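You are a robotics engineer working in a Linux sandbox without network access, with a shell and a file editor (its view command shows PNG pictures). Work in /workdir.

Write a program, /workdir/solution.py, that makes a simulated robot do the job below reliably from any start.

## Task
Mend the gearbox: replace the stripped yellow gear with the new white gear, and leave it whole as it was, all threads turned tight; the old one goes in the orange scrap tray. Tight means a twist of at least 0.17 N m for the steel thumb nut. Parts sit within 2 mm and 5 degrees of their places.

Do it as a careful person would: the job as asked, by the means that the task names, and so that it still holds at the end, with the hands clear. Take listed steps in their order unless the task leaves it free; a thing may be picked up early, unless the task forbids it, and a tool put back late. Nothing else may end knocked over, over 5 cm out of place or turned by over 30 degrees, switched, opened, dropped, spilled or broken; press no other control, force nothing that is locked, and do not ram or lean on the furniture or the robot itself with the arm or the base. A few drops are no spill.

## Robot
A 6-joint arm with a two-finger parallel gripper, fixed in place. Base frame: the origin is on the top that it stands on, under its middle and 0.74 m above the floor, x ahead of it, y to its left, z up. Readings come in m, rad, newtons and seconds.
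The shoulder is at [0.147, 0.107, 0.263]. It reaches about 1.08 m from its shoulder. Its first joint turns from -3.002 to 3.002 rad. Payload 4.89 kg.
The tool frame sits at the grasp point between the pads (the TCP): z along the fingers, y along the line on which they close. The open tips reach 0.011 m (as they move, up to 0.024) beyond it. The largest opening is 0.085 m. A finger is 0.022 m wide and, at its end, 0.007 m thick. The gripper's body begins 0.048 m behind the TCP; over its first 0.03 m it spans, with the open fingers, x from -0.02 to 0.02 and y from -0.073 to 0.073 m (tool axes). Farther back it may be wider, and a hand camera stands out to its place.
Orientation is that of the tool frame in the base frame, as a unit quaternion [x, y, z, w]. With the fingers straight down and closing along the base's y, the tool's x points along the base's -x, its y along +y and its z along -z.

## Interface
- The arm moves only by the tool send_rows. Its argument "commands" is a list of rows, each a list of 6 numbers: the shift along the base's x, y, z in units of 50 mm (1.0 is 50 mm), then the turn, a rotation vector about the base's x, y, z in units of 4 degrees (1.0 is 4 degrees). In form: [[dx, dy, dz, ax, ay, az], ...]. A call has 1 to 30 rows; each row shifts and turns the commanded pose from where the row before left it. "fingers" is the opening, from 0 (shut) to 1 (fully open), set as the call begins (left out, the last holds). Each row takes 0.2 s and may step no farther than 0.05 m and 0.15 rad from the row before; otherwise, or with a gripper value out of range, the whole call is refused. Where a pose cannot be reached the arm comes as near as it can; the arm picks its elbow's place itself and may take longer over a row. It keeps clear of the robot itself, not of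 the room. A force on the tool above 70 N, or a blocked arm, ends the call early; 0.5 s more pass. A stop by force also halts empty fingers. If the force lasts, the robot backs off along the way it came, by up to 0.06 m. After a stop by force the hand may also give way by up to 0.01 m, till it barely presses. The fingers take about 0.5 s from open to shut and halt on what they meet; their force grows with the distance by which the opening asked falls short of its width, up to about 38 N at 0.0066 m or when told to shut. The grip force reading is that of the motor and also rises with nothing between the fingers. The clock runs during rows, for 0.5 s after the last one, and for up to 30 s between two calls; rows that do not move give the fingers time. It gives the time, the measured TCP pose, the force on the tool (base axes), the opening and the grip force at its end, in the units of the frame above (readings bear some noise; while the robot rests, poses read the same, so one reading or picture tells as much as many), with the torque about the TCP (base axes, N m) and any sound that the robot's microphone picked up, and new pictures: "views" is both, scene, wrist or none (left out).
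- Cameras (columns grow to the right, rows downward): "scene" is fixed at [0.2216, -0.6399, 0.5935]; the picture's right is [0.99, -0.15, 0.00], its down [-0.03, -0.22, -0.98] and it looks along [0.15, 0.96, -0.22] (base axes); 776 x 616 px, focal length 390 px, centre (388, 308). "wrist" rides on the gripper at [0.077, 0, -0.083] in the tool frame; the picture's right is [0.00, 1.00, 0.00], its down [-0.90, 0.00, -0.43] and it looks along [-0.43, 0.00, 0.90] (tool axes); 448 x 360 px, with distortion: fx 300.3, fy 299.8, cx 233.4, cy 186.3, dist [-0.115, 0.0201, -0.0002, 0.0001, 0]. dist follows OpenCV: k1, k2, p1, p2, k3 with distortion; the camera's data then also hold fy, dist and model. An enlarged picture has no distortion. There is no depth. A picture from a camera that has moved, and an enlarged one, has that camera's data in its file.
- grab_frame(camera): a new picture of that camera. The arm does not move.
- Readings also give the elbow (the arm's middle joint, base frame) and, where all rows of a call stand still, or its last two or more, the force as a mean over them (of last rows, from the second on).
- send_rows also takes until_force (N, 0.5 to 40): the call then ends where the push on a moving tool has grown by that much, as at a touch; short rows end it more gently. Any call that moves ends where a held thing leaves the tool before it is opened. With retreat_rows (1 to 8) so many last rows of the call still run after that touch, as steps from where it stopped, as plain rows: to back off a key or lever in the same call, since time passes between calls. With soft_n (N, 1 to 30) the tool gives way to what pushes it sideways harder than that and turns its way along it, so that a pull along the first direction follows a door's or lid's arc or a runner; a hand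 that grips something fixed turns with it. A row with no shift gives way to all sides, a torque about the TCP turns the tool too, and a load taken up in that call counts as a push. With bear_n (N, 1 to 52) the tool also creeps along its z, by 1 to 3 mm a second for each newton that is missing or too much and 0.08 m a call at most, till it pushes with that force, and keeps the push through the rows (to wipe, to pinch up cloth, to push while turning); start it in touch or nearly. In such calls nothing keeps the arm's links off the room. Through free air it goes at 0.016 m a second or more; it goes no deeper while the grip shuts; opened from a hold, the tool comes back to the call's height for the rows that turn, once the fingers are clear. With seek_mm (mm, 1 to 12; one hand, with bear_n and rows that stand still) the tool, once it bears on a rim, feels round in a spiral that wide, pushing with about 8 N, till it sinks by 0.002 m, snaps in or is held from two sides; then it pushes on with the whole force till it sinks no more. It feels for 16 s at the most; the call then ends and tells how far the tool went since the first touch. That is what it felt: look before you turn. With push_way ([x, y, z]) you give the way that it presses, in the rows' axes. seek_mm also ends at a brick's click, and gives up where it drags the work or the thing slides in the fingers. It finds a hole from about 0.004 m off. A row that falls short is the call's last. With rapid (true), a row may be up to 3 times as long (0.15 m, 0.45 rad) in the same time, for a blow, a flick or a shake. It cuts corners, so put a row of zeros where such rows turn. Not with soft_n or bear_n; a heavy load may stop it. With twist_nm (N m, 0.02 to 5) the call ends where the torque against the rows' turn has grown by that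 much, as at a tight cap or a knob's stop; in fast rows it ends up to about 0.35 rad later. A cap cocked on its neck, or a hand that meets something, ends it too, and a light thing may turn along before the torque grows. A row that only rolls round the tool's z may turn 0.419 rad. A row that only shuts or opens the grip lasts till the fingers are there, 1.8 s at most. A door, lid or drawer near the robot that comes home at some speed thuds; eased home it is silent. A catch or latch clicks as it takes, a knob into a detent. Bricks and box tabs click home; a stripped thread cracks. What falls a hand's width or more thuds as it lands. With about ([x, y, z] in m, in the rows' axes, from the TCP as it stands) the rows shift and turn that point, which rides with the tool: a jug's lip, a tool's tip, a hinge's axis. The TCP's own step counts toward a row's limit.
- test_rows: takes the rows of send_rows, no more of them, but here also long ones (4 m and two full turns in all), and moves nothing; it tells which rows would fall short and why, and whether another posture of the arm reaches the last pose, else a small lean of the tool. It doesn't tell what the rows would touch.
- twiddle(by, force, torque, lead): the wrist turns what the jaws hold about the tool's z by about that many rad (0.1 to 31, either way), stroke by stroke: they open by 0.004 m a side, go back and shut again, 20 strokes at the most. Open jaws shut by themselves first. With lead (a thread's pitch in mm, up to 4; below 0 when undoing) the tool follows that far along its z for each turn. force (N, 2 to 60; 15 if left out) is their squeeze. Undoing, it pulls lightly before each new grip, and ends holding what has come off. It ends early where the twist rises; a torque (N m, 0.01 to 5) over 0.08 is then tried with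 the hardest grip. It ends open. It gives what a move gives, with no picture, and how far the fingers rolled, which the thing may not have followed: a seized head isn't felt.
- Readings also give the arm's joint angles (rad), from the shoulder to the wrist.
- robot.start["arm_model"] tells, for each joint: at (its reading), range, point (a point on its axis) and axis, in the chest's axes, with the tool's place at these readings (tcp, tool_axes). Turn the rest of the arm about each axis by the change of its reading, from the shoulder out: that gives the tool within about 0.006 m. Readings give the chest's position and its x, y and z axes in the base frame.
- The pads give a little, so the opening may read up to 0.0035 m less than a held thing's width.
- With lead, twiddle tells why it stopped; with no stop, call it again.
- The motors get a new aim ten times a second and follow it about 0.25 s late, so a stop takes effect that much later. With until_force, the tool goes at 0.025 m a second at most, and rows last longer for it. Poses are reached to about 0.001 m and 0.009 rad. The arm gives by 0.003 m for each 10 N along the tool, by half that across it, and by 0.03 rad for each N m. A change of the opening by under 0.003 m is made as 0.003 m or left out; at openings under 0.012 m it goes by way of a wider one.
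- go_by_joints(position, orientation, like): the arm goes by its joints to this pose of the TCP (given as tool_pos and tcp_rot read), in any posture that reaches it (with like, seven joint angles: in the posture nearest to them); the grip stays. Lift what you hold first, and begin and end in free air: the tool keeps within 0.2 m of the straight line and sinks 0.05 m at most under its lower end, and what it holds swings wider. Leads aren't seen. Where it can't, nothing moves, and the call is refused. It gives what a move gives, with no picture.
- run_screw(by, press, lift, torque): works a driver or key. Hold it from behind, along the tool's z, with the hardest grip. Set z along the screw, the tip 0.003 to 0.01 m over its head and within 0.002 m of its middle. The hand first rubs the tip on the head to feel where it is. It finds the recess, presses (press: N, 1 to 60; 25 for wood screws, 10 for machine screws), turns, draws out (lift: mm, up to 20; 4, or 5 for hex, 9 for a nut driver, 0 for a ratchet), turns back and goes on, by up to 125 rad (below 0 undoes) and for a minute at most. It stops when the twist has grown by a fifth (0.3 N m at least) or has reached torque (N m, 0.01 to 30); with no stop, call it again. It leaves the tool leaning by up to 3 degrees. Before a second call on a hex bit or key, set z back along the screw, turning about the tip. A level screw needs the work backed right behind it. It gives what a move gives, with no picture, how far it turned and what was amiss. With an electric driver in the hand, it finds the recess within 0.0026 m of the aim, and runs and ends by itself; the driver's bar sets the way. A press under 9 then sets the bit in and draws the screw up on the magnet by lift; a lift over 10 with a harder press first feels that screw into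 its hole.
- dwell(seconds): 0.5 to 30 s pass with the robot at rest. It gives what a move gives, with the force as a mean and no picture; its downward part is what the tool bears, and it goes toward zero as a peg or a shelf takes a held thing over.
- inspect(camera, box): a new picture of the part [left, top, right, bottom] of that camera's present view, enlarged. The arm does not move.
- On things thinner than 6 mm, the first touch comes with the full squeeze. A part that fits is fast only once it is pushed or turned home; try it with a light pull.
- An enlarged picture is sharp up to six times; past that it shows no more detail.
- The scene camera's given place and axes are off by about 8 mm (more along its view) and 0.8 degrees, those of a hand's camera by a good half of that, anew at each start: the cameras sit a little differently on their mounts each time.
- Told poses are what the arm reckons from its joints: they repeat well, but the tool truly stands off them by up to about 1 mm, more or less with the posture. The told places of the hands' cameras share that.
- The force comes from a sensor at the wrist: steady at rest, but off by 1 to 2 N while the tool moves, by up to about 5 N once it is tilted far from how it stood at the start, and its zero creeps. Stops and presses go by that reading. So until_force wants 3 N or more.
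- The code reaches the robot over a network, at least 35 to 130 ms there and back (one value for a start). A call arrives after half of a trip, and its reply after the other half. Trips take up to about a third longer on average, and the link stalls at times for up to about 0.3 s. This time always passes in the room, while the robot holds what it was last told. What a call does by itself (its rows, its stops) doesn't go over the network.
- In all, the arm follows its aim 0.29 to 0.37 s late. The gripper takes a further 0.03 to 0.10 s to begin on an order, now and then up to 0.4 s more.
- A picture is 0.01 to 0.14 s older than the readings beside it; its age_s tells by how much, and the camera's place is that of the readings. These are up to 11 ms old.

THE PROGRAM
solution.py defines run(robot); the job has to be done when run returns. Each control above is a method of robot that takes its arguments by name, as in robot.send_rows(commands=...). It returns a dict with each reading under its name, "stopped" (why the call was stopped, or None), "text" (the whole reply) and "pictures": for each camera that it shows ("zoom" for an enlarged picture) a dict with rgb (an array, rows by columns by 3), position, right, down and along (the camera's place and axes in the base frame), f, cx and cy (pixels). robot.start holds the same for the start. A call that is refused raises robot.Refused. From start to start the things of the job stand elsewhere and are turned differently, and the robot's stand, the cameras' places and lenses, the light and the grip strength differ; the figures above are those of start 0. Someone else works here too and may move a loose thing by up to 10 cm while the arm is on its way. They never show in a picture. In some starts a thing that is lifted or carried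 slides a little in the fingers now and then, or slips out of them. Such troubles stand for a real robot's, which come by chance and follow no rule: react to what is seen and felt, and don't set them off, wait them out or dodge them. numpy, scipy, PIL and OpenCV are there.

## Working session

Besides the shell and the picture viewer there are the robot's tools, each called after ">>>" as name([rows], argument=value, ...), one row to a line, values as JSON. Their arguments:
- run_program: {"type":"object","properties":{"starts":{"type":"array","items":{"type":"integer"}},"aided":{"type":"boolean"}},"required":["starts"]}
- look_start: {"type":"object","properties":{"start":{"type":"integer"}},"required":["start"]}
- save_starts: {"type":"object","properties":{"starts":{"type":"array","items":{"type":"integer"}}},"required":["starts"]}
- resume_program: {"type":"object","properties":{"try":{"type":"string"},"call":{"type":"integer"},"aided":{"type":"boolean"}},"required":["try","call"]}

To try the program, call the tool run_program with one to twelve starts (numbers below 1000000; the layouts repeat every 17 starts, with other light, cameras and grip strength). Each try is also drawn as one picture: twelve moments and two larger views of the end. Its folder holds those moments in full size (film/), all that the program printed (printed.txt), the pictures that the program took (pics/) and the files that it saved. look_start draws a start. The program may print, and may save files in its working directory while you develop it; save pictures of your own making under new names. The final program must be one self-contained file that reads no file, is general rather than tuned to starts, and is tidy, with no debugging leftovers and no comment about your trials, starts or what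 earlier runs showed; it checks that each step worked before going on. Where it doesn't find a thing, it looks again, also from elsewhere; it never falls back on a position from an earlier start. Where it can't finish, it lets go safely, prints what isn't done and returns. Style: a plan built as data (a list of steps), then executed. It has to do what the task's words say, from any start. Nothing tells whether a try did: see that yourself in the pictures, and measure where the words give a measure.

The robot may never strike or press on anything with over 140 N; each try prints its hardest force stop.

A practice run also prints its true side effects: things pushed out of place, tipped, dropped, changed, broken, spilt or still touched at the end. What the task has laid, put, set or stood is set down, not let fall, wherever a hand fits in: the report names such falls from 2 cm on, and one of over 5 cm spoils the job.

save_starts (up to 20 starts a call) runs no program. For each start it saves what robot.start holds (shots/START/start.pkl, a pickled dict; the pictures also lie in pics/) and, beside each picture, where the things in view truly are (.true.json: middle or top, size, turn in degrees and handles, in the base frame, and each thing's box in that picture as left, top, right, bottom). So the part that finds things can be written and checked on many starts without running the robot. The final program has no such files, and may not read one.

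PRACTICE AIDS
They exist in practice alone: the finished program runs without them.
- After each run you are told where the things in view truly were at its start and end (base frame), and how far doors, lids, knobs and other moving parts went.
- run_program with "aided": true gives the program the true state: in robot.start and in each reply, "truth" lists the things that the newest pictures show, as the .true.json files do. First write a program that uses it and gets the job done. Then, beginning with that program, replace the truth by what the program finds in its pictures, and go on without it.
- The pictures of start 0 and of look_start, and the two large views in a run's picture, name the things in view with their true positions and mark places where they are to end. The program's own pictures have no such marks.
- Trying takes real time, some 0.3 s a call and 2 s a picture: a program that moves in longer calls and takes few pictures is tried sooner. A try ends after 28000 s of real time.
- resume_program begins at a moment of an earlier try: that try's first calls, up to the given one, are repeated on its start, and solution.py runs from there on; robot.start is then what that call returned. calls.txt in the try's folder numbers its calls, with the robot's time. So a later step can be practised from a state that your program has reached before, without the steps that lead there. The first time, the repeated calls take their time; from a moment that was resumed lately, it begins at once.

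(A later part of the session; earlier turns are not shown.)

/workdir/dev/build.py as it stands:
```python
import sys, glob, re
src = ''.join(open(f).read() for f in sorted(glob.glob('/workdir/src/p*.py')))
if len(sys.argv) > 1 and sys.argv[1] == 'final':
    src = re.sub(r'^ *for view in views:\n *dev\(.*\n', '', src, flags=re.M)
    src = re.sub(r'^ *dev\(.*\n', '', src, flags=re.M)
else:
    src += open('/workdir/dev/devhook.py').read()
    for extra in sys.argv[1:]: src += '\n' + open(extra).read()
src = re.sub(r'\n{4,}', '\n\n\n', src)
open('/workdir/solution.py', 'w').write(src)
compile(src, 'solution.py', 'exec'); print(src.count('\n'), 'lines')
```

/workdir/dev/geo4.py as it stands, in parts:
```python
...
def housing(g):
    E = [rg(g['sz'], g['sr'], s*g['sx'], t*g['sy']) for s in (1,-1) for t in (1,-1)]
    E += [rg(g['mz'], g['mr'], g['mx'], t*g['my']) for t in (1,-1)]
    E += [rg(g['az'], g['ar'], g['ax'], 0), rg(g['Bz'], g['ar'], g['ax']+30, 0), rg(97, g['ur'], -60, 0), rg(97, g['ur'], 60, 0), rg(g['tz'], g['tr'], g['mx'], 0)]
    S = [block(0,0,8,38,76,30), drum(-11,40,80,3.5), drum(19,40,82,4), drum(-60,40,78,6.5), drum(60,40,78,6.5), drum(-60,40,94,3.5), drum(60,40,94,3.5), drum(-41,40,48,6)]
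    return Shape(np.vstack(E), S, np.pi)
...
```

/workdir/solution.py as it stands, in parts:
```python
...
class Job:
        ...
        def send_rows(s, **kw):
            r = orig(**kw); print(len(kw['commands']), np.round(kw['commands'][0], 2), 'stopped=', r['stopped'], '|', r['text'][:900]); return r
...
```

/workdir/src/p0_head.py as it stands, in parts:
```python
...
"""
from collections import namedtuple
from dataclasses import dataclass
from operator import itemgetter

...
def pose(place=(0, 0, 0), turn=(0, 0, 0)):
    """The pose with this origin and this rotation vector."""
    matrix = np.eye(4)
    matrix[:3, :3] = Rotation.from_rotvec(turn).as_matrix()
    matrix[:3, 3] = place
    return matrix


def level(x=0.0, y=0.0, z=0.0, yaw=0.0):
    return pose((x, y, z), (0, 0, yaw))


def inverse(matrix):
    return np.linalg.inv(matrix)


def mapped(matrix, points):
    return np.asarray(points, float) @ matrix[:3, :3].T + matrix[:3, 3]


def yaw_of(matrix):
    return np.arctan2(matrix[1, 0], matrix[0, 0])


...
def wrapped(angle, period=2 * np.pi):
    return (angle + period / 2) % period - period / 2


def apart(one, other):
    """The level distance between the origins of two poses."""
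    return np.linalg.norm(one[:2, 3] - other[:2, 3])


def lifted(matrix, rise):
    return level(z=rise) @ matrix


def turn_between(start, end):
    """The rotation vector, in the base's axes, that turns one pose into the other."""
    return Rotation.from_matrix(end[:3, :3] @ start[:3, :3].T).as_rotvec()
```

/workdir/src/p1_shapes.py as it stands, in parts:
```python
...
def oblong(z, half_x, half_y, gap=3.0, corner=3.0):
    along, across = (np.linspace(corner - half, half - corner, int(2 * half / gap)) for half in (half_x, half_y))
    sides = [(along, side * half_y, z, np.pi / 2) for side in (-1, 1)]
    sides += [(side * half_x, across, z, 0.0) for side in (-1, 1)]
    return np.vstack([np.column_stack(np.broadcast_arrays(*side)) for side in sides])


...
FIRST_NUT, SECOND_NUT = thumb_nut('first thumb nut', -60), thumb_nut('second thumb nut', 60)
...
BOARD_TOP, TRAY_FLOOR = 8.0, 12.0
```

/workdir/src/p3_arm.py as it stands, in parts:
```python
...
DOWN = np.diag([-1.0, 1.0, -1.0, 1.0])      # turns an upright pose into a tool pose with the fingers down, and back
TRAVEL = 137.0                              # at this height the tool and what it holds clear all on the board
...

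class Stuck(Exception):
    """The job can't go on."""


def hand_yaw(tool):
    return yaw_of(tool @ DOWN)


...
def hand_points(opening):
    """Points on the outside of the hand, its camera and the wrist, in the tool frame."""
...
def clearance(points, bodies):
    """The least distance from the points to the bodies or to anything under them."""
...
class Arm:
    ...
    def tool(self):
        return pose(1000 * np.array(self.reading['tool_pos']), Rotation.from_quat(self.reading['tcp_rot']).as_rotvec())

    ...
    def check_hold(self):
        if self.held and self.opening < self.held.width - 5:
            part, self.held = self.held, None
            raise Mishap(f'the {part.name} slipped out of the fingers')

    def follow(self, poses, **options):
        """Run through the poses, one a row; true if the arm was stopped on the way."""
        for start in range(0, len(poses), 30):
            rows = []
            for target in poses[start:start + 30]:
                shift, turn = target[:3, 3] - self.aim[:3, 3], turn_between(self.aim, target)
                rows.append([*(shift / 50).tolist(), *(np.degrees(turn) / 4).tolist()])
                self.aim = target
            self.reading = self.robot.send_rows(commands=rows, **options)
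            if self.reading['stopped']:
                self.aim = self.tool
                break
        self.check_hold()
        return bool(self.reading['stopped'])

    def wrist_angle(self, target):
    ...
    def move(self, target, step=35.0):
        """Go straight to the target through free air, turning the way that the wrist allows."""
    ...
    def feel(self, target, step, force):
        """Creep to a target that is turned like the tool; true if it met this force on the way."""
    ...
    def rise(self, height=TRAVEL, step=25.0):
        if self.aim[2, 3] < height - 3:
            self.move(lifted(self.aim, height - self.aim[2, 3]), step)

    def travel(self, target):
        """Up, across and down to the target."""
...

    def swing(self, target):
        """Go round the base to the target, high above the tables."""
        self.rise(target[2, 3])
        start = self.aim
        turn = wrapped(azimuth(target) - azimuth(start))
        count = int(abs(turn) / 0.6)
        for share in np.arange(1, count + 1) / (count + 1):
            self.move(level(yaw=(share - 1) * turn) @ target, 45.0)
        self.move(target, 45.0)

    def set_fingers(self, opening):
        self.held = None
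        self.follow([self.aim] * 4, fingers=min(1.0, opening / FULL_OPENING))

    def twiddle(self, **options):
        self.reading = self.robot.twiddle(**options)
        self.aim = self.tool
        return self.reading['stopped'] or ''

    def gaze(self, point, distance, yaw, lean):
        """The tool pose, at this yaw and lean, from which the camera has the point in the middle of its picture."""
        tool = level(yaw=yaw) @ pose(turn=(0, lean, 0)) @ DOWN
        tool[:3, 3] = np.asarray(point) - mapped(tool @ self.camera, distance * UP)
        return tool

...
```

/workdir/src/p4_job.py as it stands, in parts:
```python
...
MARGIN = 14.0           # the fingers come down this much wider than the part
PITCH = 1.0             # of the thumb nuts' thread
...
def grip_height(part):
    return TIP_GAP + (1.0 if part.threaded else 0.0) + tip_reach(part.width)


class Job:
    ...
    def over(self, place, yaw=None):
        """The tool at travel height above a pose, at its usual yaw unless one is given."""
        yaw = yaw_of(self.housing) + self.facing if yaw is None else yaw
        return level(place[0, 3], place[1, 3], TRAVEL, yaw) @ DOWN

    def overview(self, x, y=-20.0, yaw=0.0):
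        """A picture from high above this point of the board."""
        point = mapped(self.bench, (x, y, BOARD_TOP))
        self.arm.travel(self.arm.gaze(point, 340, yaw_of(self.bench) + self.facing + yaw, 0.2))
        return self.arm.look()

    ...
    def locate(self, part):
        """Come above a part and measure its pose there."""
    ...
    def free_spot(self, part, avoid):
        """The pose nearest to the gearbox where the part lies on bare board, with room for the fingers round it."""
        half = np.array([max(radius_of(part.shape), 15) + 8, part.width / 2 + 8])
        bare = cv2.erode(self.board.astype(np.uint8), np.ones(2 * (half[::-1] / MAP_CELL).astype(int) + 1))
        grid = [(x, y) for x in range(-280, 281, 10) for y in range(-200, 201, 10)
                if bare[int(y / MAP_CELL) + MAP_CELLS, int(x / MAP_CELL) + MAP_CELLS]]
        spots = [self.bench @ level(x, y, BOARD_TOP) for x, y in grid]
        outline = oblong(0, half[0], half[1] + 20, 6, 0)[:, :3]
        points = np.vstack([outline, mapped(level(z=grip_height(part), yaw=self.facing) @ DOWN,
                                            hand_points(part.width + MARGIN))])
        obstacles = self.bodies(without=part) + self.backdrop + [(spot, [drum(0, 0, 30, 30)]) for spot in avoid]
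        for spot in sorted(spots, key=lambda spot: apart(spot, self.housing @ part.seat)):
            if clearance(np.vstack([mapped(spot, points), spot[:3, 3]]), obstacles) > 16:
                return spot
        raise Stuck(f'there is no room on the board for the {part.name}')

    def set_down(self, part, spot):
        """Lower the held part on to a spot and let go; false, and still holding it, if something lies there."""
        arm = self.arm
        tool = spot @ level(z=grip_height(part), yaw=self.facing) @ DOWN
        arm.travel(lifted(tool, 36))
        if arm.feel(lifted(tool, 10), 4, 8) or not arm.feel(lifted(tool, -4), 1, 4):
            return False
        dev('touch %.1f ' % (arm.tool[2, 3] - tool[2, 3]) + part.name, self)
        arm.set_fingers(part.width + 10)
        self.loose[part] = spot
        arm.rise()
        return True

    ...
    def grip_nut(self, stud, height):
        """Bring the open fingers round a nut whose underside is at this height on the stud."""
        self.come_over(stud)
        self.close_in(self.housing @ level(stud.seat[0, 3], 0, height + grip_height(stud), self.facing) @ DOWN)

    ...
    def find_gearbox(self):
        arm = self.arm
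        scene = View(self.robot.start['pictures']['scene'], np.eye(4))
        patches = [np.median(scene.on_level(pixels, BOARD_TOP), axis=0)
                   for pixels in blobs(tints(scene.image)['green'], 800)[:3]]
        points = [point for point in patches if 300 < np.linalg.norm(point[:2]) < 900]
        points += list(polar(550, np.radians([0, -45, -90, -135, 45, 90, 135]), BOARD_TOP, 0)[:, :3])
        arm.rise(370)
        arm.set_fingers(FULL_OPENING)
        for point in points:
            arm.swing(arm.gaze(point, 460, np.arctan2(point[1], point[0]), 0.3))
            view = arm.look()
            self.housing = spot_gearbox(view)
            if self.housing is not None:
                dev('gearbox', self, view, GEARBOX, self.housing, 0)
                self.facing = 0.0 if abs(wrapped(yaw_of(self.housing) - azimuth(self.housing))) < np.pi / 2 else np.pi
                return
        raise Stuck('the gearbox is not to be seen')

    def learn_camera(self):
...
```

```bash
cd /workdir; python - <<'EOF'
import re
def sub(path, old, new):
    s=open(path).read(); assert s.count(old)==1,(path,old,s.count(old)); open(path,'w').write(s.replace(old,new))
sub('src/p0_head.py','from collections import namedtuple\n','from collections import namedtuple\nfrom contextlib import suppress\n')
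sub('src/p3_arm.py','''class Stuck(Exception):''','''class OutOfReach(Mishap):
    """The arm fell short of a pose."""


class Stuck(Exception):''')
sub('src/p3_arm.py','''            if self.reading['stopped']:
                self.aim = self.tool
                break
        self.check_hold()
        return bool(self.reading['stopped'])
''','''            short = 'out of reach' in self.reading['text']
            if short or self.reading['stopped']:
                self.aim = self.tool
                break
        self.check_hold()
        if short:
            raise OutOfReach('the arm could not reach where it was sent')
        return bool(self.reading['stopped'])
''')
sub('src/p3_arm.py','''        self.rise(target[2, 3])
        start = self.aim
        turn = wrapped''','''        self.rise(target[2, 3])
        start = self.aim
        reach = apart(start, level())
        if reach > 600:     # at full stretch the hand has no room to turn under the forearm
            self.move(level(*start[:2, 3] * (550 / reach - 1)) @ start)
        turn = wrapped''')
sub('src/p4_job.py','''        self.arm.travel(self.arm.gaze(point, 340, yaw_of(self.bench) + self.facing + yaw, 0.2))
''','''        with suppress(OutOfReach):
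            self.arm.travel(self.arm.gaze(point, 340, yaw_of(self.bench) + self.facing + yaw, 0.2))
''')
sub('src/p4_job.py','''            arm.swing(arm.gaze(point, 460, np.arctan2(point[1], point[0]), 0.3))
''','''            with suppress(OutOfReach):
                arm.swing(arm.gaze(point, 460, np.arctan2(point[1], point[0]), 0.3))
''')
sub('src/p4_job.py','''        outline = oblong(0, half[0], half[1] + 20, 6, 0)[:, :3]
        points = np.vstack([outline, mapped(level(z=grip_height(part), yaw=self.facing) @ DOWN,
                                            hand_points(part.width + MARGIN))])
''','''        footprint = [(x * half[0], y * (half[1] + 20), 0) for x in np.linspace(-1, 1, 13) for y in np.linspace(-1, 1, 9)]
        points = np.vstack([footprint, mapped(level(z=grip_height(part), yaw=self.facing) @ DOWN,
                                              hand_points(part.width + MARGIN))])
''')
sub('src/p4_job.py','''clearance(np.vstack([mapped(spot, points), spot[:3, 3]]), obstacles) > 16''','''clearance(mapped(spot, points), obstacles) > 16''')
sub('src/p4_job.py','''        if arm.feel(lifted(tool, 10), 4, 8) or not arm.feel(lifted(tool, -4), 1, 4):
            return False
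''','''        if arm.feel(lifted(tool, 10), 4, 8) or not arm.feel(lifted(tool, -4), 1, 4) or arm.tool[2, 3] > tool[2, 3] + 5.5:
            return False
''')
EOF
cat > dev/x_torque.py <<'EOF'
def run(robot):
    job = Job(robot); arm = job.arm
    job.find_gearbox(); job.learn_camera()
    def curve(sign, steps, deg):
        base = np.array(robot.dwell(seconds=0.5)['moment']); y0 = hand_yaw(arm.tool); out = []
        for k in range(steps):
            arm.follow([arm.aim @ level(yaw=sign * np.radians(deg))] * 3)
            out.append('%.1f:%.3f' % (np.degrees(wrapped(hand_yaw(arm.tool) - y0)), arm.reading['moment'][2] - base[2]))
        print(sign, ' '.join(out))
    for nut, T in ((FIRST_NUT, 0.24), (SECOND_NUT, 0.3)):
        for rnd in range(2):
            job.locate(nut); arm.set_fingers(38); job.grip_nut(nut, 86)
            print('housing', job.housing[:3, 3].round(1), np.degrees(yaw_of(job.housing)).round(2))
            arm.set_fingers(0); arm.set_fingers(0)
            curve(-1, 16, 1.0); curve(-1, 8, 5.0)
            r = arm.twiddle(by=15, force=20, lead=PITCH, torque=T); print(arm.reading['text'])
            arm.set_fingers(38); arm.rise()
        job.locate(nut); arm.set_fingers(38); job.grip_nut(nut, 86)
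        print('housing', job.housing[:3, 3].round(1), np.degrees(yaw_of(job.housing)).round(2))
        arm.set_fingers(0); arm.set_fingers(0)
        curve(1, 8, 0.5)
        arm.set_fingers(38); arm.rise()
    job.locate(nut)
    print('housing', job.housing[:3, 3].round(1), np.degrees(yaw_of(job.housing)).round(2))
EOF
python dev/build.py dev/x_torque.py
```

```text
1212 lines
```

>>> run_program(starts=[10], aided=true)

```text
start 10: the program crashed; ended at 23 s after 17 calls; force stops 0; side effects: none; picture: runs/012_start10/film.png
truly, at the start (base frame, m): new white gear middle [0.082, -0.68, 0.017], turned 102.0 degrees; black gear middle [0.095, -0.514, 0.059], turned -90.0 degrees; aluminium gear middle [0.095, -0.484, 0.068], turned -90.0 degrees; steel output gear middle [0.095, -0.514, 0.082], turned -90.0 degrees; blue gear cover middle [0.095, -0.495, 0.082], turned -90.0 degrees; red output disc middle [0.095, -0.514, 0.092], turned -90.0 degrees; steel thumb nut middle [0.095, -0.435, 0.093], turned -90.0 degrees; steel thumb nut middle [0.095, -0.555, 0.093], turned -90.0 degrees; gear scrap top [0.165, -0.255, 0.012], turned -90.0 degrees
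truly, at the end (base frame, m): new white gear middle [0.082, -0.68, 0.017], turned 102.0 degrees; black gear middle [0.095, -0.514, 0.059], turned -90.0 degrees; aluminium gear middle [0.095, -0.484, 0.068], turned -90.0 degrees; steel output gear middle [0.095, -0.514, 0.082], turned -90.0 degrees; blue gear cover middle [0.095, -0.495, 0.082], turned -90.0 degrees; red output disc middle [0.095, -0.514, 0.092], turned -90.0 degrees; steel thumb nut middle [0.095, -0.435, 0.093], turned -90.0 degrees; steel thumb nut middle [0.095, -0.555, 0.093], turned -90.0 degrees; gear scrap top [0.165, -0.255, 0.012], turned -90.0 degrees
Traceback (most recent call last):
  File "solution.py", line 1191, in run
    job.find_gearbox(); job.learn_camera()
    ~~~~~~~~~~~~~~~~^^
  File "solution.py", line 1023, in find_gearbox
    raise Stuck('the gearbox is not to be seen')
<run_path>.Stuck: the gearbox is not to be seen
```

```bash
cd /workdir; cat > dev/x_short.py <<'EOF'
def run(robot):
    job = Job(robot); arm = job.arm
    for name, rows in (('in', [[0.2, 0.5, 0, 0, 0, 0]] * 8), ('down', [[0, 0, -0.3, 0, 0, 0]] * 6), ('in+down', [[0.2, 0.5, -0.2, 0, 0, 0]] * 8),
                       ('turn-', [[0, 0, 0, 0, 0, -1]] * 20), ('turn+', [[0, 0, 0, 0, 0, 1]] * 20), ('x', [[0.5, 0, 0, 0, 0, 0]] * 8), ('y', [[0, 0.5, 0, 0, 0, 0]] * 8), ('up', [[0, 0, 0.1, 0, 0, 0]] * 3)):
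        print(name, robot.test_rows(commands=rows)['text'][:700])
    r = robot.send_rows(commands=[[0.2, 0.5, 0, 0, 0, 0]] * 8); print(r['text'])
EOF
python dev/build.py dev/x_short.py; for f in runs/012_start10/pics/*_wrist.json; do echo $f $(python -c "
import json,sys; d=json.load(open('$f')); print(d['position'], d['along'], d['right'])"); done; cat runs/012_start10/calls.txt
```

```text
1194 lines
runs/012_start10/pics/000_wrist.json [-0.3559, -0.7236, 0.5288] [0.4317, 0.0003, -0.902] [-0.0014, 1.0, -0.0003]
runs/012_start10/pics/003_wrist.json [-0.3546, -0.7182, 0.5286] [0.4321, 0.0001, -0.9018] [-0.0013, 1.0, -0.0004]
runs/012_start10/pics/006_wrist.json [-0.3545, -0.7183, 0.5287] [0.4319, 0.0001, -0.9019] [-0.0013, 1.0, -0.0005]
runs/012_start10/pics/008_wrist.json [-0.3545, -0.7183, 0.5287] [0.4319, 0.0001, -0.9019] [-0.0013, 1.0, -0.0005]
runs/012_start10/pics/011_wrist.json [-0.3545, -0.7183, 0.5287] [0.4319, 0.0001, -0.9019] [-0.0013, 1.0, -0.0005]
runs/012_start10/pics/013_wrist.json [-0.3545, -0.7183, 0.5287] [0.4319, 0.0001, -0.9019] [-0.0013, 1.0, -0.0005]
runs/012_start10/pics/016_wrist.json [-0.3545, -0.7183, 0.5287] [0.4319, 0.0001, -0.9019] [-0.0013, 1.0, -0.0005]
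runs/012_start10/pics/018_wrist.json [-0.3545, -0.7183, 0.5287] [0.4319, 0.0001, -0.9019] [-0.0013, 1.0, -0.0005]
runs/012_start10/pics/021_wrist.json [-0.3545, -0.7183, 0.5287] [0.4319, 0.0002, -0.9019] [-0.0013, 1.0, -0.0004]
1 1.7 s send_rows
2 2.8 s send_rows
3 2.9 s grab_frame
4 5.5 s send_rows
5 5.6 s grab_frame
6 8.4 s send_rows
7 8.5 s grab_frame
8 11.1 s send_rows
9 11.2 s grab_frame
10 13.8 s send_rows
11 14.0 s grab_frame
12 16.6 s send_rows
13 16.8 s grab_frame
14 19.6 s send_rows
15 19.8 s grab_frame
16 22.4 s send_rows
17 22.5 s grab_frame
```

>>> run_program(starts=[10], aided=true)

```text
start 10: the program ran to its end; ended at 2 s after 9 calls; force stops 0; side effects: none; picture: runs/013_start10/film.png
truly, at the start (base frame, m): new white gear middle [0.082, -0.68, 0.017], turned 102.0 degrees; black gear middle [0.095, -0.514, 0.059], turned -90.0 degrees; aluminium gear middle [0.095, -0.484, 0.068], turned -90.0 degrees; steel output gear middle [0.095, -0.514, 0.082], turned -90.0 degrees; blue gear cover middle [0.095, -0.495, 0.082], turned -90.0 degrees; red output disc middle [0.095, -0.514, 0.092], turned -90.0 degrees; steel thumb nut middle [0.095, -0.435, 0.093], turned -90.0 degrees; steel thumb nut middle [0.095, -0.555, 0.093], turned -90.0 degrees; gear scrap top [0.165, -0.255, 0.012], turned -90.0 degrees
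truly, at the end (base frame, m): new white gear middle [0.082, -0.68, 0.017], turned 102.0 degrees; black gear middle [0.095, -0.514, 0.059], turned -90.0 degrees; aluminium gear middle [0.095, -0.484, 0.068], turned -90.0 degrees; steel output gear middle [0.095, -0.514, 0.082], turned -90.0 degrees; blue gear cover middle [0.095, -0.495, 0.082], turned -90.0 degrees; red output disc middle [0.095, -0.514, 0.092], turned -90.0 degrees; steel thumb nut middle [0.095, -0.435, 0.093], turned -90.0 degrees; steel thumb nut middle [0.095, -0.555, 0.093], turned -90.0 degrees; gear scrap top [0.165, -0.255, 0.012], turned -90.0 degrees
in would fall short: row 1, 2, 3, 4, 5, 6, 7, 8 (row 1: the arm would meet the robot's body; short by 0.021 m and 0.0 rad; another posture of the arm reaches the last pose)
down would fall short: row 2, 3, 4, 5, 6 (row 2: the arm would meet the robot's body; short by 0.014 m and 0.0 rad; no clear posture reaches the last pose from here)
in+down would fall short: row 1, 2, 3, 4, 5, 6, 7, 8 (row 1: the arm would meet the robot's body; short by 0.024 m and 0.0 rad; another posture of the arm reaches the last pose)
turn- every row is in reach
turn+ would fall short: row 14, 15, 16, 17, 18, 19, 20 (row 14: joint 6 at its end (1 is at the shoulder); short by 0.002 m and 0.087 rad; another posture of the arm reaches the last pose)
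x would fall short: row 1, 2, 3, 4, 5, 6, 7, 8 (row 1: the arm would meet the robot's body; short by 0.007 m and 0.0 rad; another posture of the arm reaches the last pose)
y would fall short: row 1, 2, 3, 4, 5, 6, 7, 8 (row 1: the arm would meet the robot's body; short by 0.02 m and 0.0 rad; no clear posture reaches the last pose from here; it does with the tool turned by [-0.524, 0.0, 0.0] rad about the base axes)
up every row is in reach
clock: 2.2
tool_pos: [-0.2773, -0.7186, 0.4455]
tcp_rot: [0.0, 1.0, -0.001, 0.0]
force: [0.6, 0.7, -0.6]
moment: [-0.11, 0.07, 0.01]
gripper_width: 0.0851
finger_force: 0.0
joint angles: [-2.18, 0.84, 0.0, 0.363, 1.204, 1.569, -2.18]
elbow: [-0.1151, -0.2639, 0.5469]
out of reach, approached as far as the arm can: row 1 (row 1: the arm would meet the robot's body; short by 0.021 m and 0.0 rad)
joints allow a turn about the tool's z of: [5.236, -0.873]
chest position: [0.0001, -0.0002, 0.263]
chest axes: [[1.0, 0.0, 0.0], [0.0, 1.0, 0.0], [0.0, 0.0, 1.0]]
```

```bash
cd /workdir; python - <<'EOF'
def sub(path, old, new):
    s=open(path).read(); assert s.count(old)==1,(path,old,s.count(old)); open(path,'w').write(s.replace(old,new))
s=open('src/p3_arm.py').read()
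a=s.index('    def swing(self, target):'); b=s.index('    def set_fingers')
s=s[:a]+'''    def swing(self, target):
        """Go by the joints to a target high above the tables; false if there is no way."""
        self.rise(target[2, 3])
        try:
            self.reading = self.robot.go_by_joints(position=(target[:3, 3] / 1000).tolist(),
                                                   orientation=Rotation.from_matrix(target[:3, :3]).as_quat().tolist(),
                                                   like=list(self.reading['joint angles']))
        except self.robot.Refused:
            return False
        self.aim = self.tool if self.reading['stopped'] else target
        return True

'''+s[b:]
open('src/p3_arm.py','w').write(s)
sub('src/p4_job.py','''            with suppress(OutOfReach):
                arm.swing(arm.gaze(point, 460, np.arctan2(point[1], point[0]), 0.3))
''','''            if not arm.swing(arm.gaze(point, 460, np.arctan2(point[1], point[0]), 0.3)):
                continue
''')
sub('src/p4_job.py','''        arm.rise(370)
''','')
EOF
cat > dev/x_short.py <<'EOF'
def run(robot):
    job = Job(robot); arm = job.arm
    job.find_gearbox()
    print(arm.reading['text']); print((inverse(arm.aim) @ arm.tool).round(3))
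    arm.set_fingers(60); print((inverse(arm.aim) @ arm.tool).round(3))
    job.learn_camera()
    arm.travel(job.over(job.housing))
    for z in (30, 137, 280):
      print('z', z)
      for y in range(-200, 161, 60):
        line = ''
        for x in range(-300, 301, 60):
            p = mapped(job.bench, (x, y, z)); d = p - arm.aim[:3, 3]
            t = robot.test_rows(commands=[[d[0] / 50, d[1] / 50, 0, 0, 0, 0], [0, 0, d[2] / 50, 0, 0, 0]])['text']
            line += ' .' if 'every row' in t else ' B' if 'body' in t else ' X'
            if 'every row' not in t and 'body' not in t: last = t
        print('%5d' % y, line)
    print(t); print({k: v for k, v in robot.test_rows(commands=[[20, 0, 0, 0, 0, 0]]).items() if k != 'pictures'})
EOF
python dev/build.py dev/x_short.py
```

```text
1204 lines
```

>>> run_program(starts=[10,5], aided=true)

```text
start 10: the program ran to its end; ended at 72 s after 248 calls; force stops 0; side effects: none; picture: runs/014_start10/film.png
truly, at the start (base frame, m): new white gear middle [0.082, -0.68, 0.017], turned 102.0 degrees; black gear middle [0.095, -0.514, 0.059], turned -90.0 degrees; aluminium gear middle [0.095, -0.484, 0.068], turned -90.0 degrees; steel output gear middle [0.095, -0.514, 0.082], turned -90.0 degrees; blue gear cover middle [0.095, -0.495, 0.082], turned -90.0 degrees; red output disc middle [0.095, -0.514, 0.092], turned -90.0 degrees; steel thumb nut middle [0.095, -0.435, 0.093], turned -90.0 degrees; steel thumb nut middle [0.095, -0.555, 0.093], turned -90.0 degrees; gear scrap top [0.165, -0.255, 0.012], turned -90.0 degrees
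truly, at the end (base frame, m): new white gear middle [0.082, -0.68, 0.017], turned 102.0 degrees; black gear middle [0.095, -0.514, 0.059], turned -90.0 degrees; aluminium gear middle [0.095, -0.484, 0.068], turned -90.0 degrees; steel output gear middle [0.095, -0.514, 0.082], turned -90.0 degrees; blue gear cover middle [0.095, -0.495, 0.082], turned -90.0 degrees; red output disc middle [0.095, -0.514, 0.092], turned -90.0 degrees; steel thumb nut middle [0.095, -0.435, 0.093], turned -90.0 degrees; steel thumb nut middle [0.095, -0.555, 0.093], turned -90.0 degrees; stripped yellow gear middle [0.095, -0.484, 0.05], turned -90.0 degrees; gearbox housing middle [0.095, -0.495, 0.053], turned -90.0 degrees; green work board middle [0.075, -0.495, 0.009], turned -90.0 degrees; gearbox leaflet middle [0.366, -0.435, 0.133], turned -85.0 degrees
 B B B B . . . . . . .
   40  B . . . . . . . . . .
  100  B . . . . . . . . . .
  160  . . . . . . . . . . .
every row is in reach
{'stopped': None, 'text': 'would fall short: row 1 (row 1: joint 3 at its end (1 is at the shoulder); short by 0.26 m and 0.0 rad; no clear posture reaches the last pose from here)', 'would fall short': 'row 1 (row 1: joint 3 at its end (1 is at the shoulder); short by 0.26 m and 0.0 rad; no clear posture reaches the last pose from here)', 'truth': [{'name': 'new white gear', 'centre': [0.082, -0.68, 0.017], 'size': [0.047, 0.047, 0.018], 'yaw': 102.0, 'tilt': 0, 'foot_top_z': [0.008, 0.026]}, {'name': 'black gear', 'centre': [0.095, -0.514, 0.059], 'size': [0.045, 0.045, 0.018], 'yaw': -90.0, 'tilt': 0, 'foot_top_z': [0.05, 0.068]}, {'name': 'aluminium gear', 'centre': [0.095, -0.484, 0.068], 'size': [0.043, 0.043, 0.018], 'yaw': -90.0, 'tilt': 0, 'foot_top_z': [0.059, 0.077]}, {'name': 'steel output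 gear', 'centre': [0.095, -0.514, 0.082], 'size': [0.039, 0.039, 0.027], 'yaw': -90.0, 'tilt': 0, 'foot_top_z': [0.068, 0.095]}, {'name': 'blue gear cover', 'centre': [0.095, -0.495, 0.082], 'size': [0.148, 0.03, 0.008], 'yaw': -90.0, 'tilt': 0, 'foot_top_z': [0.078, 0.086]}, {'name': 'red output disc', 'centre': [0.095, -0.514, 0.092], 'size': [0.034, 0.034, 0.009], 'yaw': -90.0, 'tilt': 0, 'foot_top_z': [0.087, 0.096]}, {'name': 'steel thumb nut', 'centre': [0.095, -0.435, 0.093], 'size': [0.024, 0.024, 0.014], 'yaw': -90.0, 'tilt': 0, 'foot_top_z': [0.086, 0.1]}, {'name': 'steel thumb nut', 'centre': [0.095, -0.555, 0.093], 'size': [0.024, 0.024, 0.014], 'yaw': -90.0, 'tilt': 0, 'foot_top_z': [0.086, 0.1]}, {'name': 'stripped yellow gear', 'centre': [0.095, -0.484, 0.05], 'size': [0.047, 0.047, 0.018], 'yaw': -90.0, 'tilt': 0, 'foot_top_z': [0.041, 0.059]}, {'name': 'gear scrap', 'top': [0.165, -0.255, 0.012], 'size': [0.104, 0.094], 'yaw': -90.0}, {'name': 'gearbox housing', 'centre': [0.095, -0.495, 0.053], 'size': [0.192, 0.084, 0.089], 'yaw': -90.0, 'tilt': 0, 'foot_top_z': [0.008, 0.097]}, {'name': 'green work board', 'centre': [0.075, -0.495, 0.009], 'size': [0.62, 0.32, 0.017], 'yaw': -90.0, 'tilt': 0, 'foot_top_z': [0.0, 0.017]}, {'name': 'gearbox leaflet', 'centre': [0.366, -0.435, 0.133], 'size': [0.42, 0.193, 0.265], 'yaw': -85.0, 'tilt': 0, 'foot_top_z': [0.0, 0.265]}, {'name': 'orange scrap tray', 'centre': [0.165, -0.255, 0.021], 'size': [0.11, 0.1, 0.026], 'yaw': -90.0, 'tilt': 0, 'foot_top_z': [0.008, 0.034]}]}

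start 5: the program ran to its end; ended at 48 s after 249 calls; force stops 0; side effects: none; picture: runs/014_start5/film.png
truly, at the start (base frame, m): new white gear middle [0.702, 0.045, 0.017], turned 111.0 degrees; black gear middle [0.564, 0.095, 0.059], turned 0.0 degrees; aluminium gear middle [0.534, 0.095, 0.068], turned 0.0 degrees; steel output gear middle [0.564, 0.095, 0.082], turned 0.0 degrees; blue gear cover middle [0.545, 0.095, 0.082], turned 0.0 degrees; red output disc middle [0.564, 0.095, 0.092], turned 0.0 degrees; steel thumb nut middle [0.485, 0.095, 0.093], turned 0.0 degrees; steel thumb nut middle [0.605, 0.095, 0.093], turned 0.0 degrees; stripped yellow gear middle [0.534, 0.095, 0.05], turned 0.0 degrees; gear scrap top [0.305, 0.165, 0.012], turned 0.0 degrees; gearbox leaflet middle [0.47, 0.388, 0.133], turned -1.0 degrees; orange scrap tray middle [0.305, 0.165, 0.021], turned 0.0 degrees; teal t-shirt middle [0.071, 0.305, 0.039], its own corners (two of the hem, then the upper outer ends) [[0.152, 0.3, 0.006], [0.076, 0.282, 0.005], [0.055, 0.403, 0.005], [0.132, 0.232, 0.007]], the middle of its top edge [-0.021, 0.358, 0.006], 17% lying open; white basket middle [0.08, 0.315, 0.04], turned 90.0 degrees; gearbox housing middle [0.545, 0.095, 0.053], turned 0.0 degrees; green work board middle [0.545, 0.075, 0.009], turned 0.0 degrees
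truly, at the end (base frame, m): new white gear middle [0.702, 0.045, 0.017], turned 111.0 degrees; black gear middle [0.564, 0.095, 0.059], turned 0.0 degrees; aluminium gear middle [0.534, 0.095, 0.068], turned 0.0 degrees; steel output gear middle [0.564, 0.095, 0.082], turned 0.0 degrees; blue gear cover middle [0.545, 0.095, 0.082], turned 0.0 degrees; red output disc middle [0.564, 0.095, 0.092], turned 0.0 degrees; steel thumb nut middle [0.485, 0.095, 0.093], turned 0.0 degrees; steel thumb nut middle [0.605, 0.095, 0.093], turned 0.0 degrees; stripped yellow gear middle [0.534, 0.095, 0.05], turned 0.0 degrees; gear scrap top [0.305, 0.165, 0.012], turned 0.0 degrees; gearbox housing middle [0.545, 0.095, 0.053], turned 0.0 degrees; green work board middle [0.545, 0.075, 0.009], turned 0.0 degrees; orange scrap tray middle [0.305, 0.165, 0.021], turned 0.0 degrees; gearbox leaflet middle [0.47, 0.388, 0.133], turned -1.0 degrees
.
  -80  B . . . . . . . . . .
  -20  B . . . . . . . . . .
   40  B . . . . . . . . . .
  100  . . . . . . . . . . .
  160  . . . . . . . . . . .
every row is in reach
{'stopped': None, 'text': 'would fall short: row 1 (row 1: joint 3 at its end (1 is at the shoulder); short by 0.571 m and 0.0 rad; no clear posture reaches the last pose from here)', 'would fall short': 'row 1 (row 1: joint 3 at its end (1 is at the shoulder); short by 0.571 m and 0.0 rad; no clear posture reaches the last pose from here)', 'truth': [{'name': 'new white gear', 'centre': [0.702, 0.045, 0.017], 'size': [0.047, 0.047, 0.018], 'yaw': 111.0, 'tilt': 0, 'foot_top_z': [0.008, 0.026]}, {'name': 'black gear', 'centre': [0.564, 0.095, 0.059], 'size': [0.045, 0.045, 0.018], 'yaw': 0.0, 'tilt': 0, 'foot_top_z': [0.05, 0.068]}, {'name': 'aluminium gear', 'centre':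 [0.534, 0.095, 0.068], 'size': [0.043, 0.043, 0.018], 'yaw': 0.0, 'tilt': 0, 'foot_top_z': [0.059, 0.077]}, {'name': 'steel output gear', 'centre': [0.564, 0.095, 0.082], 'size': [0.039, 0.039, 0.027], 'yaw': 0.0, 'tilt': 0, 'foot_top_z': [0.068, 0.095]}, {'name': 'blue gear cover', 'centre': [0.545, 0.095, 0.082], 'size': [0.148, 0.03, 0.008], 'yaw': 0.0, 'tilt': 0, 'foot_top_z': [0.078, 0.086]}, {'name': 'red output disc', 'centre': [0.564, 0.095, 0.092], 'size': [0.034, 0.034, 0.009], 'yaw': 0.0, 'tilt': 0, 'foot_top_z': [0.087, 0.096]}, {'name': 'steel thumb nut', 'centre': [0.485, 0.095, 0.093], 'size': [0.024, 0.024, 0.014], 'yaw': 0.0, 'tilt': 0, 'foot_top_z': [0.086, 0.1]}, {'name': 'steel thumb nut', 'centre': [0.605, 0.095, 0.093], 'size': [0.024, 0.024, 0.014], 'yaw': 0.0, 'tilt': 0, 'foot_top_z': [0.086, 0.1]}, {'name': 'stripped yellow gear', 'centre': [0.534, 0.095, 0.05], 'size': [0.047, 0.047, 0.018], 'yaw': 0.0, 'tilt': 0, 'foot_top_z': [0.041, 0.059]}, {'name': 'gear scrap', 'top': [0.305, 0.165, 0.012], 'size': [0.104, 0.094], 'yaw': 0.0}, {'name': 'gearbox housing', 'centre': [0.545, 0.095, 0.053], 'size': [0.192, 0.084, 0.089], 'yaw': 0.0, 'tilt': 0, 'foot_top_z': [0.008, 0.097]}, {'name': 'green work board', 'centre': [0.545, 0.075, 0.009], 'size': [0.62, 0.32, 0.017], 'yaw': 0.0, 'tilt': 0, 'foot_top_z': [0.0, 0.017]}, {'name': 'orange scrap tray', 'centre': [0.305, 0.165, 0.021], 'size': [0.11, 0.1, 0.026], 'yaw': 0.0, 'tilt': 0, 'foot_top_z': [0.008, 0.034]}, {'name': 'gearbox leaflet', 'centre': [0.47, 0.388, 0.133], 'size': [0.42, 0.193, 0.265], 'yaw': -1.0, 'tilt': 0, 'foot_top_z': [0.0, 0.265]}]}
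```

```bash
cd /workdir; cut -c1-200 runs/014_start10/printed.txt | head -42; echo; cut -c1-200 runs/014_start5/printed.txt | sed -n 1,44p; cat runs/014_start10/log.txt | cut -c1-150
```

```text
clock: 4.7
tool_pos: [0.0796, -0.4897, 0.3604]
tcp_rot: [0.639, 0.755, 0.095, -0.113]
force: [-1.1, 1.5, 0.8]
moment: [-0.25, -0.15, -0.06]
gripper_width: 0.0851
finger_force: 0.0
joint angles: [-1.756, 0.145, 0.0, 1.59, 1.456, 1.672, -0.337]
elbow: [0.0561, -0.0619, 0.6838]
chest position: [0.0001, -0.0001, 0.263]
chest axes: [[1.0, 0.0001, 0.0], [-0.0001, 1.0, 0.0], [0.0, 0.0, 1.0]]
[[ 1.     0.002 -0.004  0.052]
 [-0.002  1.    -0.002  0.197]
 [ 0.004  0.002  1.     0.476]
 [ 0.     0.     0.     1.   ]]
[[ 1.     0.002 -0.002 -0.09 ]
 [-0.002  1.    -0.    -0.131]
 [ 0.002  0.     1.     0.432]
 [ 0.     0.     0.     1.   ]]
z 30
 -200  B B B B B B B B B . .
 -140  B B B B B B B B . . .
  -80  B B B B B B . . . . .
  -20  B B B B . . . . . . .
   40  B B . . . . . . . . .
  100  B . . . . . . . . . .
  160  B . . . . . . . . . .
z 137
 -200  B B B B B B B B B . .
 -140  B B B B B B B B . . .
  -80  B B B B B . . . . . .
  -20  B B B B . . . . . . .
   40  B . . . . . . . . . .
  100  B . . . . . . . . . .
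  160  . . . . . . . . . . .
z 280
 -200  B B B B B B B B B . .
 -140  B B B B B B B B . . .
  -80  B B B B B . . . . . .
  -20  B B B B . . . . . . .
   40  B . . . . . . . . . .
  100  B . . . . . . . . . .

clock: 5.8
tool_pos: [0.4473, 0.0175, 0.3614]
tcp_rot: [-0.016, 0.988, -0.003, -0.15]
force: [0.8, 1.3, 0.8]
moment: [-0.15, 0.07, 0.03]
gripper_width: 0.0851
finger_force: 0.0
joint angles: [-0.253, -0.099, 0.0, 1.838, 1.445, 1.655, -0.274]
elbow: [0.0212, 0.017, 0.6861]
chest position: [0.0, -0.0001, 0.2631]
chest axes: [[1.0, -0.0002, 0.0], [0.0002, 1.0, 0.0], [0.0, 0.0, 1.0]]
[[ 1.    -0.004  0.001 -0.082]
 [ 0.004  1.     0.    -0.226]
 [-0.001 -0.     1.    -0.338]
 [ 0.     0.     0.     1.   ]]
[[ 1.    -0.003  0.001 -0.056]
 [ 0.003  1.    -0.002  0.078]
 [-0.001  0.002  1.    -0.12 ]
 [ 0.     0.     0.     1.   ]]
z 30
 -200  B B . . . . . . . . .
 -140  B B . . . . . . . . .
  -80  B B . . . . . . . . .
  -20  B B . . . . . . . . .
   40  B B . . . . . . . . .
  100  B . . . . . . . . . .
  160  . . . . . . . . . . .
z 137
 -200  B . . . . . . . . . .
 -140  B . . . . . . . . . .
  -80  B . . . . . . . . . .
  -20  B . . . . . . . . . .
   40  B . . . . . . . . . .
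  100  . . . . . . . . . . .
  160  . . . . . . . . . . .
z 280
 -200  B . . . . . . . . . .
 -140  B . . . . . . . . . .
  -80  B . . . . . . . . . .
  -20  B . . . . . . . . . .
   40  B . . . . . . . . . .
  100  . . . . . . . . . . .
  160  . . . . . . . . . . .
every row is in reach
   4.7 gearbox #1 s=0.00 at [93.3 -487.8 0.0] yaw -89.5 tilt 0.0
  34.2 calibrate #2 s=0.85 at [95.3 -494.6 1.0] yaw -89.8 tilt 0.0 mount [3.3 5.8 -1.7][-0.22 -0.33 -0.02]
  34.2 calibrate #3 s=0.83 at [95.3 -494.6 1.0] yaw -89.8 tilt 0.0 mount [3.3 5.8 -1.7][-0.22 -0.33 -0.02]
  34.2 calibrate #4 s=0.83 at [95.3 -494.6 1.0] yaw -89.8 tilt 0.0 mount [3.3 5.8 -1.7][-0.22 -0.33 -0.02]
  34.2 calibrate #5 s=0.87 at [95.3 -494.6 1.0] yaw -89.8 tilt 0.0 mount [3.3 5.8 -1.7][-0.22 -0.33 -0.02]
  34.2 calibrate #6 s=0.85 at [95.3 -494.6 1.0] yaw -89.8 tilt 0.0 mount [3.3 5.8 -1.7][-0.22 -0.33 -0.02]
```

```bash
cd /workdir; cat > dev/sub.py <<'EOF'
def sub(path, old, new):
    path = '/workdir/src/' + {'0': 'p0_head.py', '1': 'p1_shapes.py', '2': 'p2_vision.py', '3': 'p3_arm.py', '4': 'p4_job.py'}[str(path)]
    s = open(path).read(); assert s.count(old) == 1, (path, old, s.count(old)); open(path, 'w').write(s.replace(old, new))
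EOF
PYTHONPATH=dev python - <<'EOF'
from sub import sub
sub(3,'''    def follow(self, poses, **options):
        """Run through the poses, one a row; true if the arm was stopped on the way."""
        for start in range(0, len(poses), 30):
            rows = []
            for target in poses[start:start + 30]:
                shift, turn = target[:3, 3] - self.aim[:3, 3], turn_between(self.aim, target)
                rows.append([*(shift / 50).tolist(), *(np.degrees(turn) / 4).tolist()])
                self.aim = target
            self.reading = self.robot.send_rows(commands=rows, **options)
''','''    def rows(self, poses):
        return [np.append((end - start)[:3, 3] / 50, np.degrees(turn_between(start, end)) / 4).tolist()
                for start, end in zip([self.aim, *poses], poses)]

    def reaches(self, poses):
        return 'would fall short' not in self.robot.test_rows(commands=self.rows(poses))

    def follow(self, poses, **options):
        """Run through the poses, one a row; true if the arm was stopped on the way."""
        for start in range(0, len(poses), 30):
            batch = poses[start:start + 30]
            self.reading = self.robot.send_rows(commands=self.rows(batch), **options)
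            self.aim = batch[-1]
''')
sub(4,'''            if clearance(mapped(spot, points), obstacles) > 16:
                return spot
''','''            around = [self.over(spot @ level(x, y)) for x in (-30, 30) for y in (-30, 30)]
            way = around + [lifted(tool, BOARD_TOP + grip_height(part) - TRAVEL) for tool in around]
            if clearance(mapped(spot, points), obstacles) > 16 and self.arm.reaches(way):
                return spot
''')
sub(4,'''        avoid = []
        while''','''        self.arm.travel(self.over(self.arm.aim))
        avoid = []
        while''')
EOF
python dev/build.py dev/x_torque.py
```

```text
1217 lines
```

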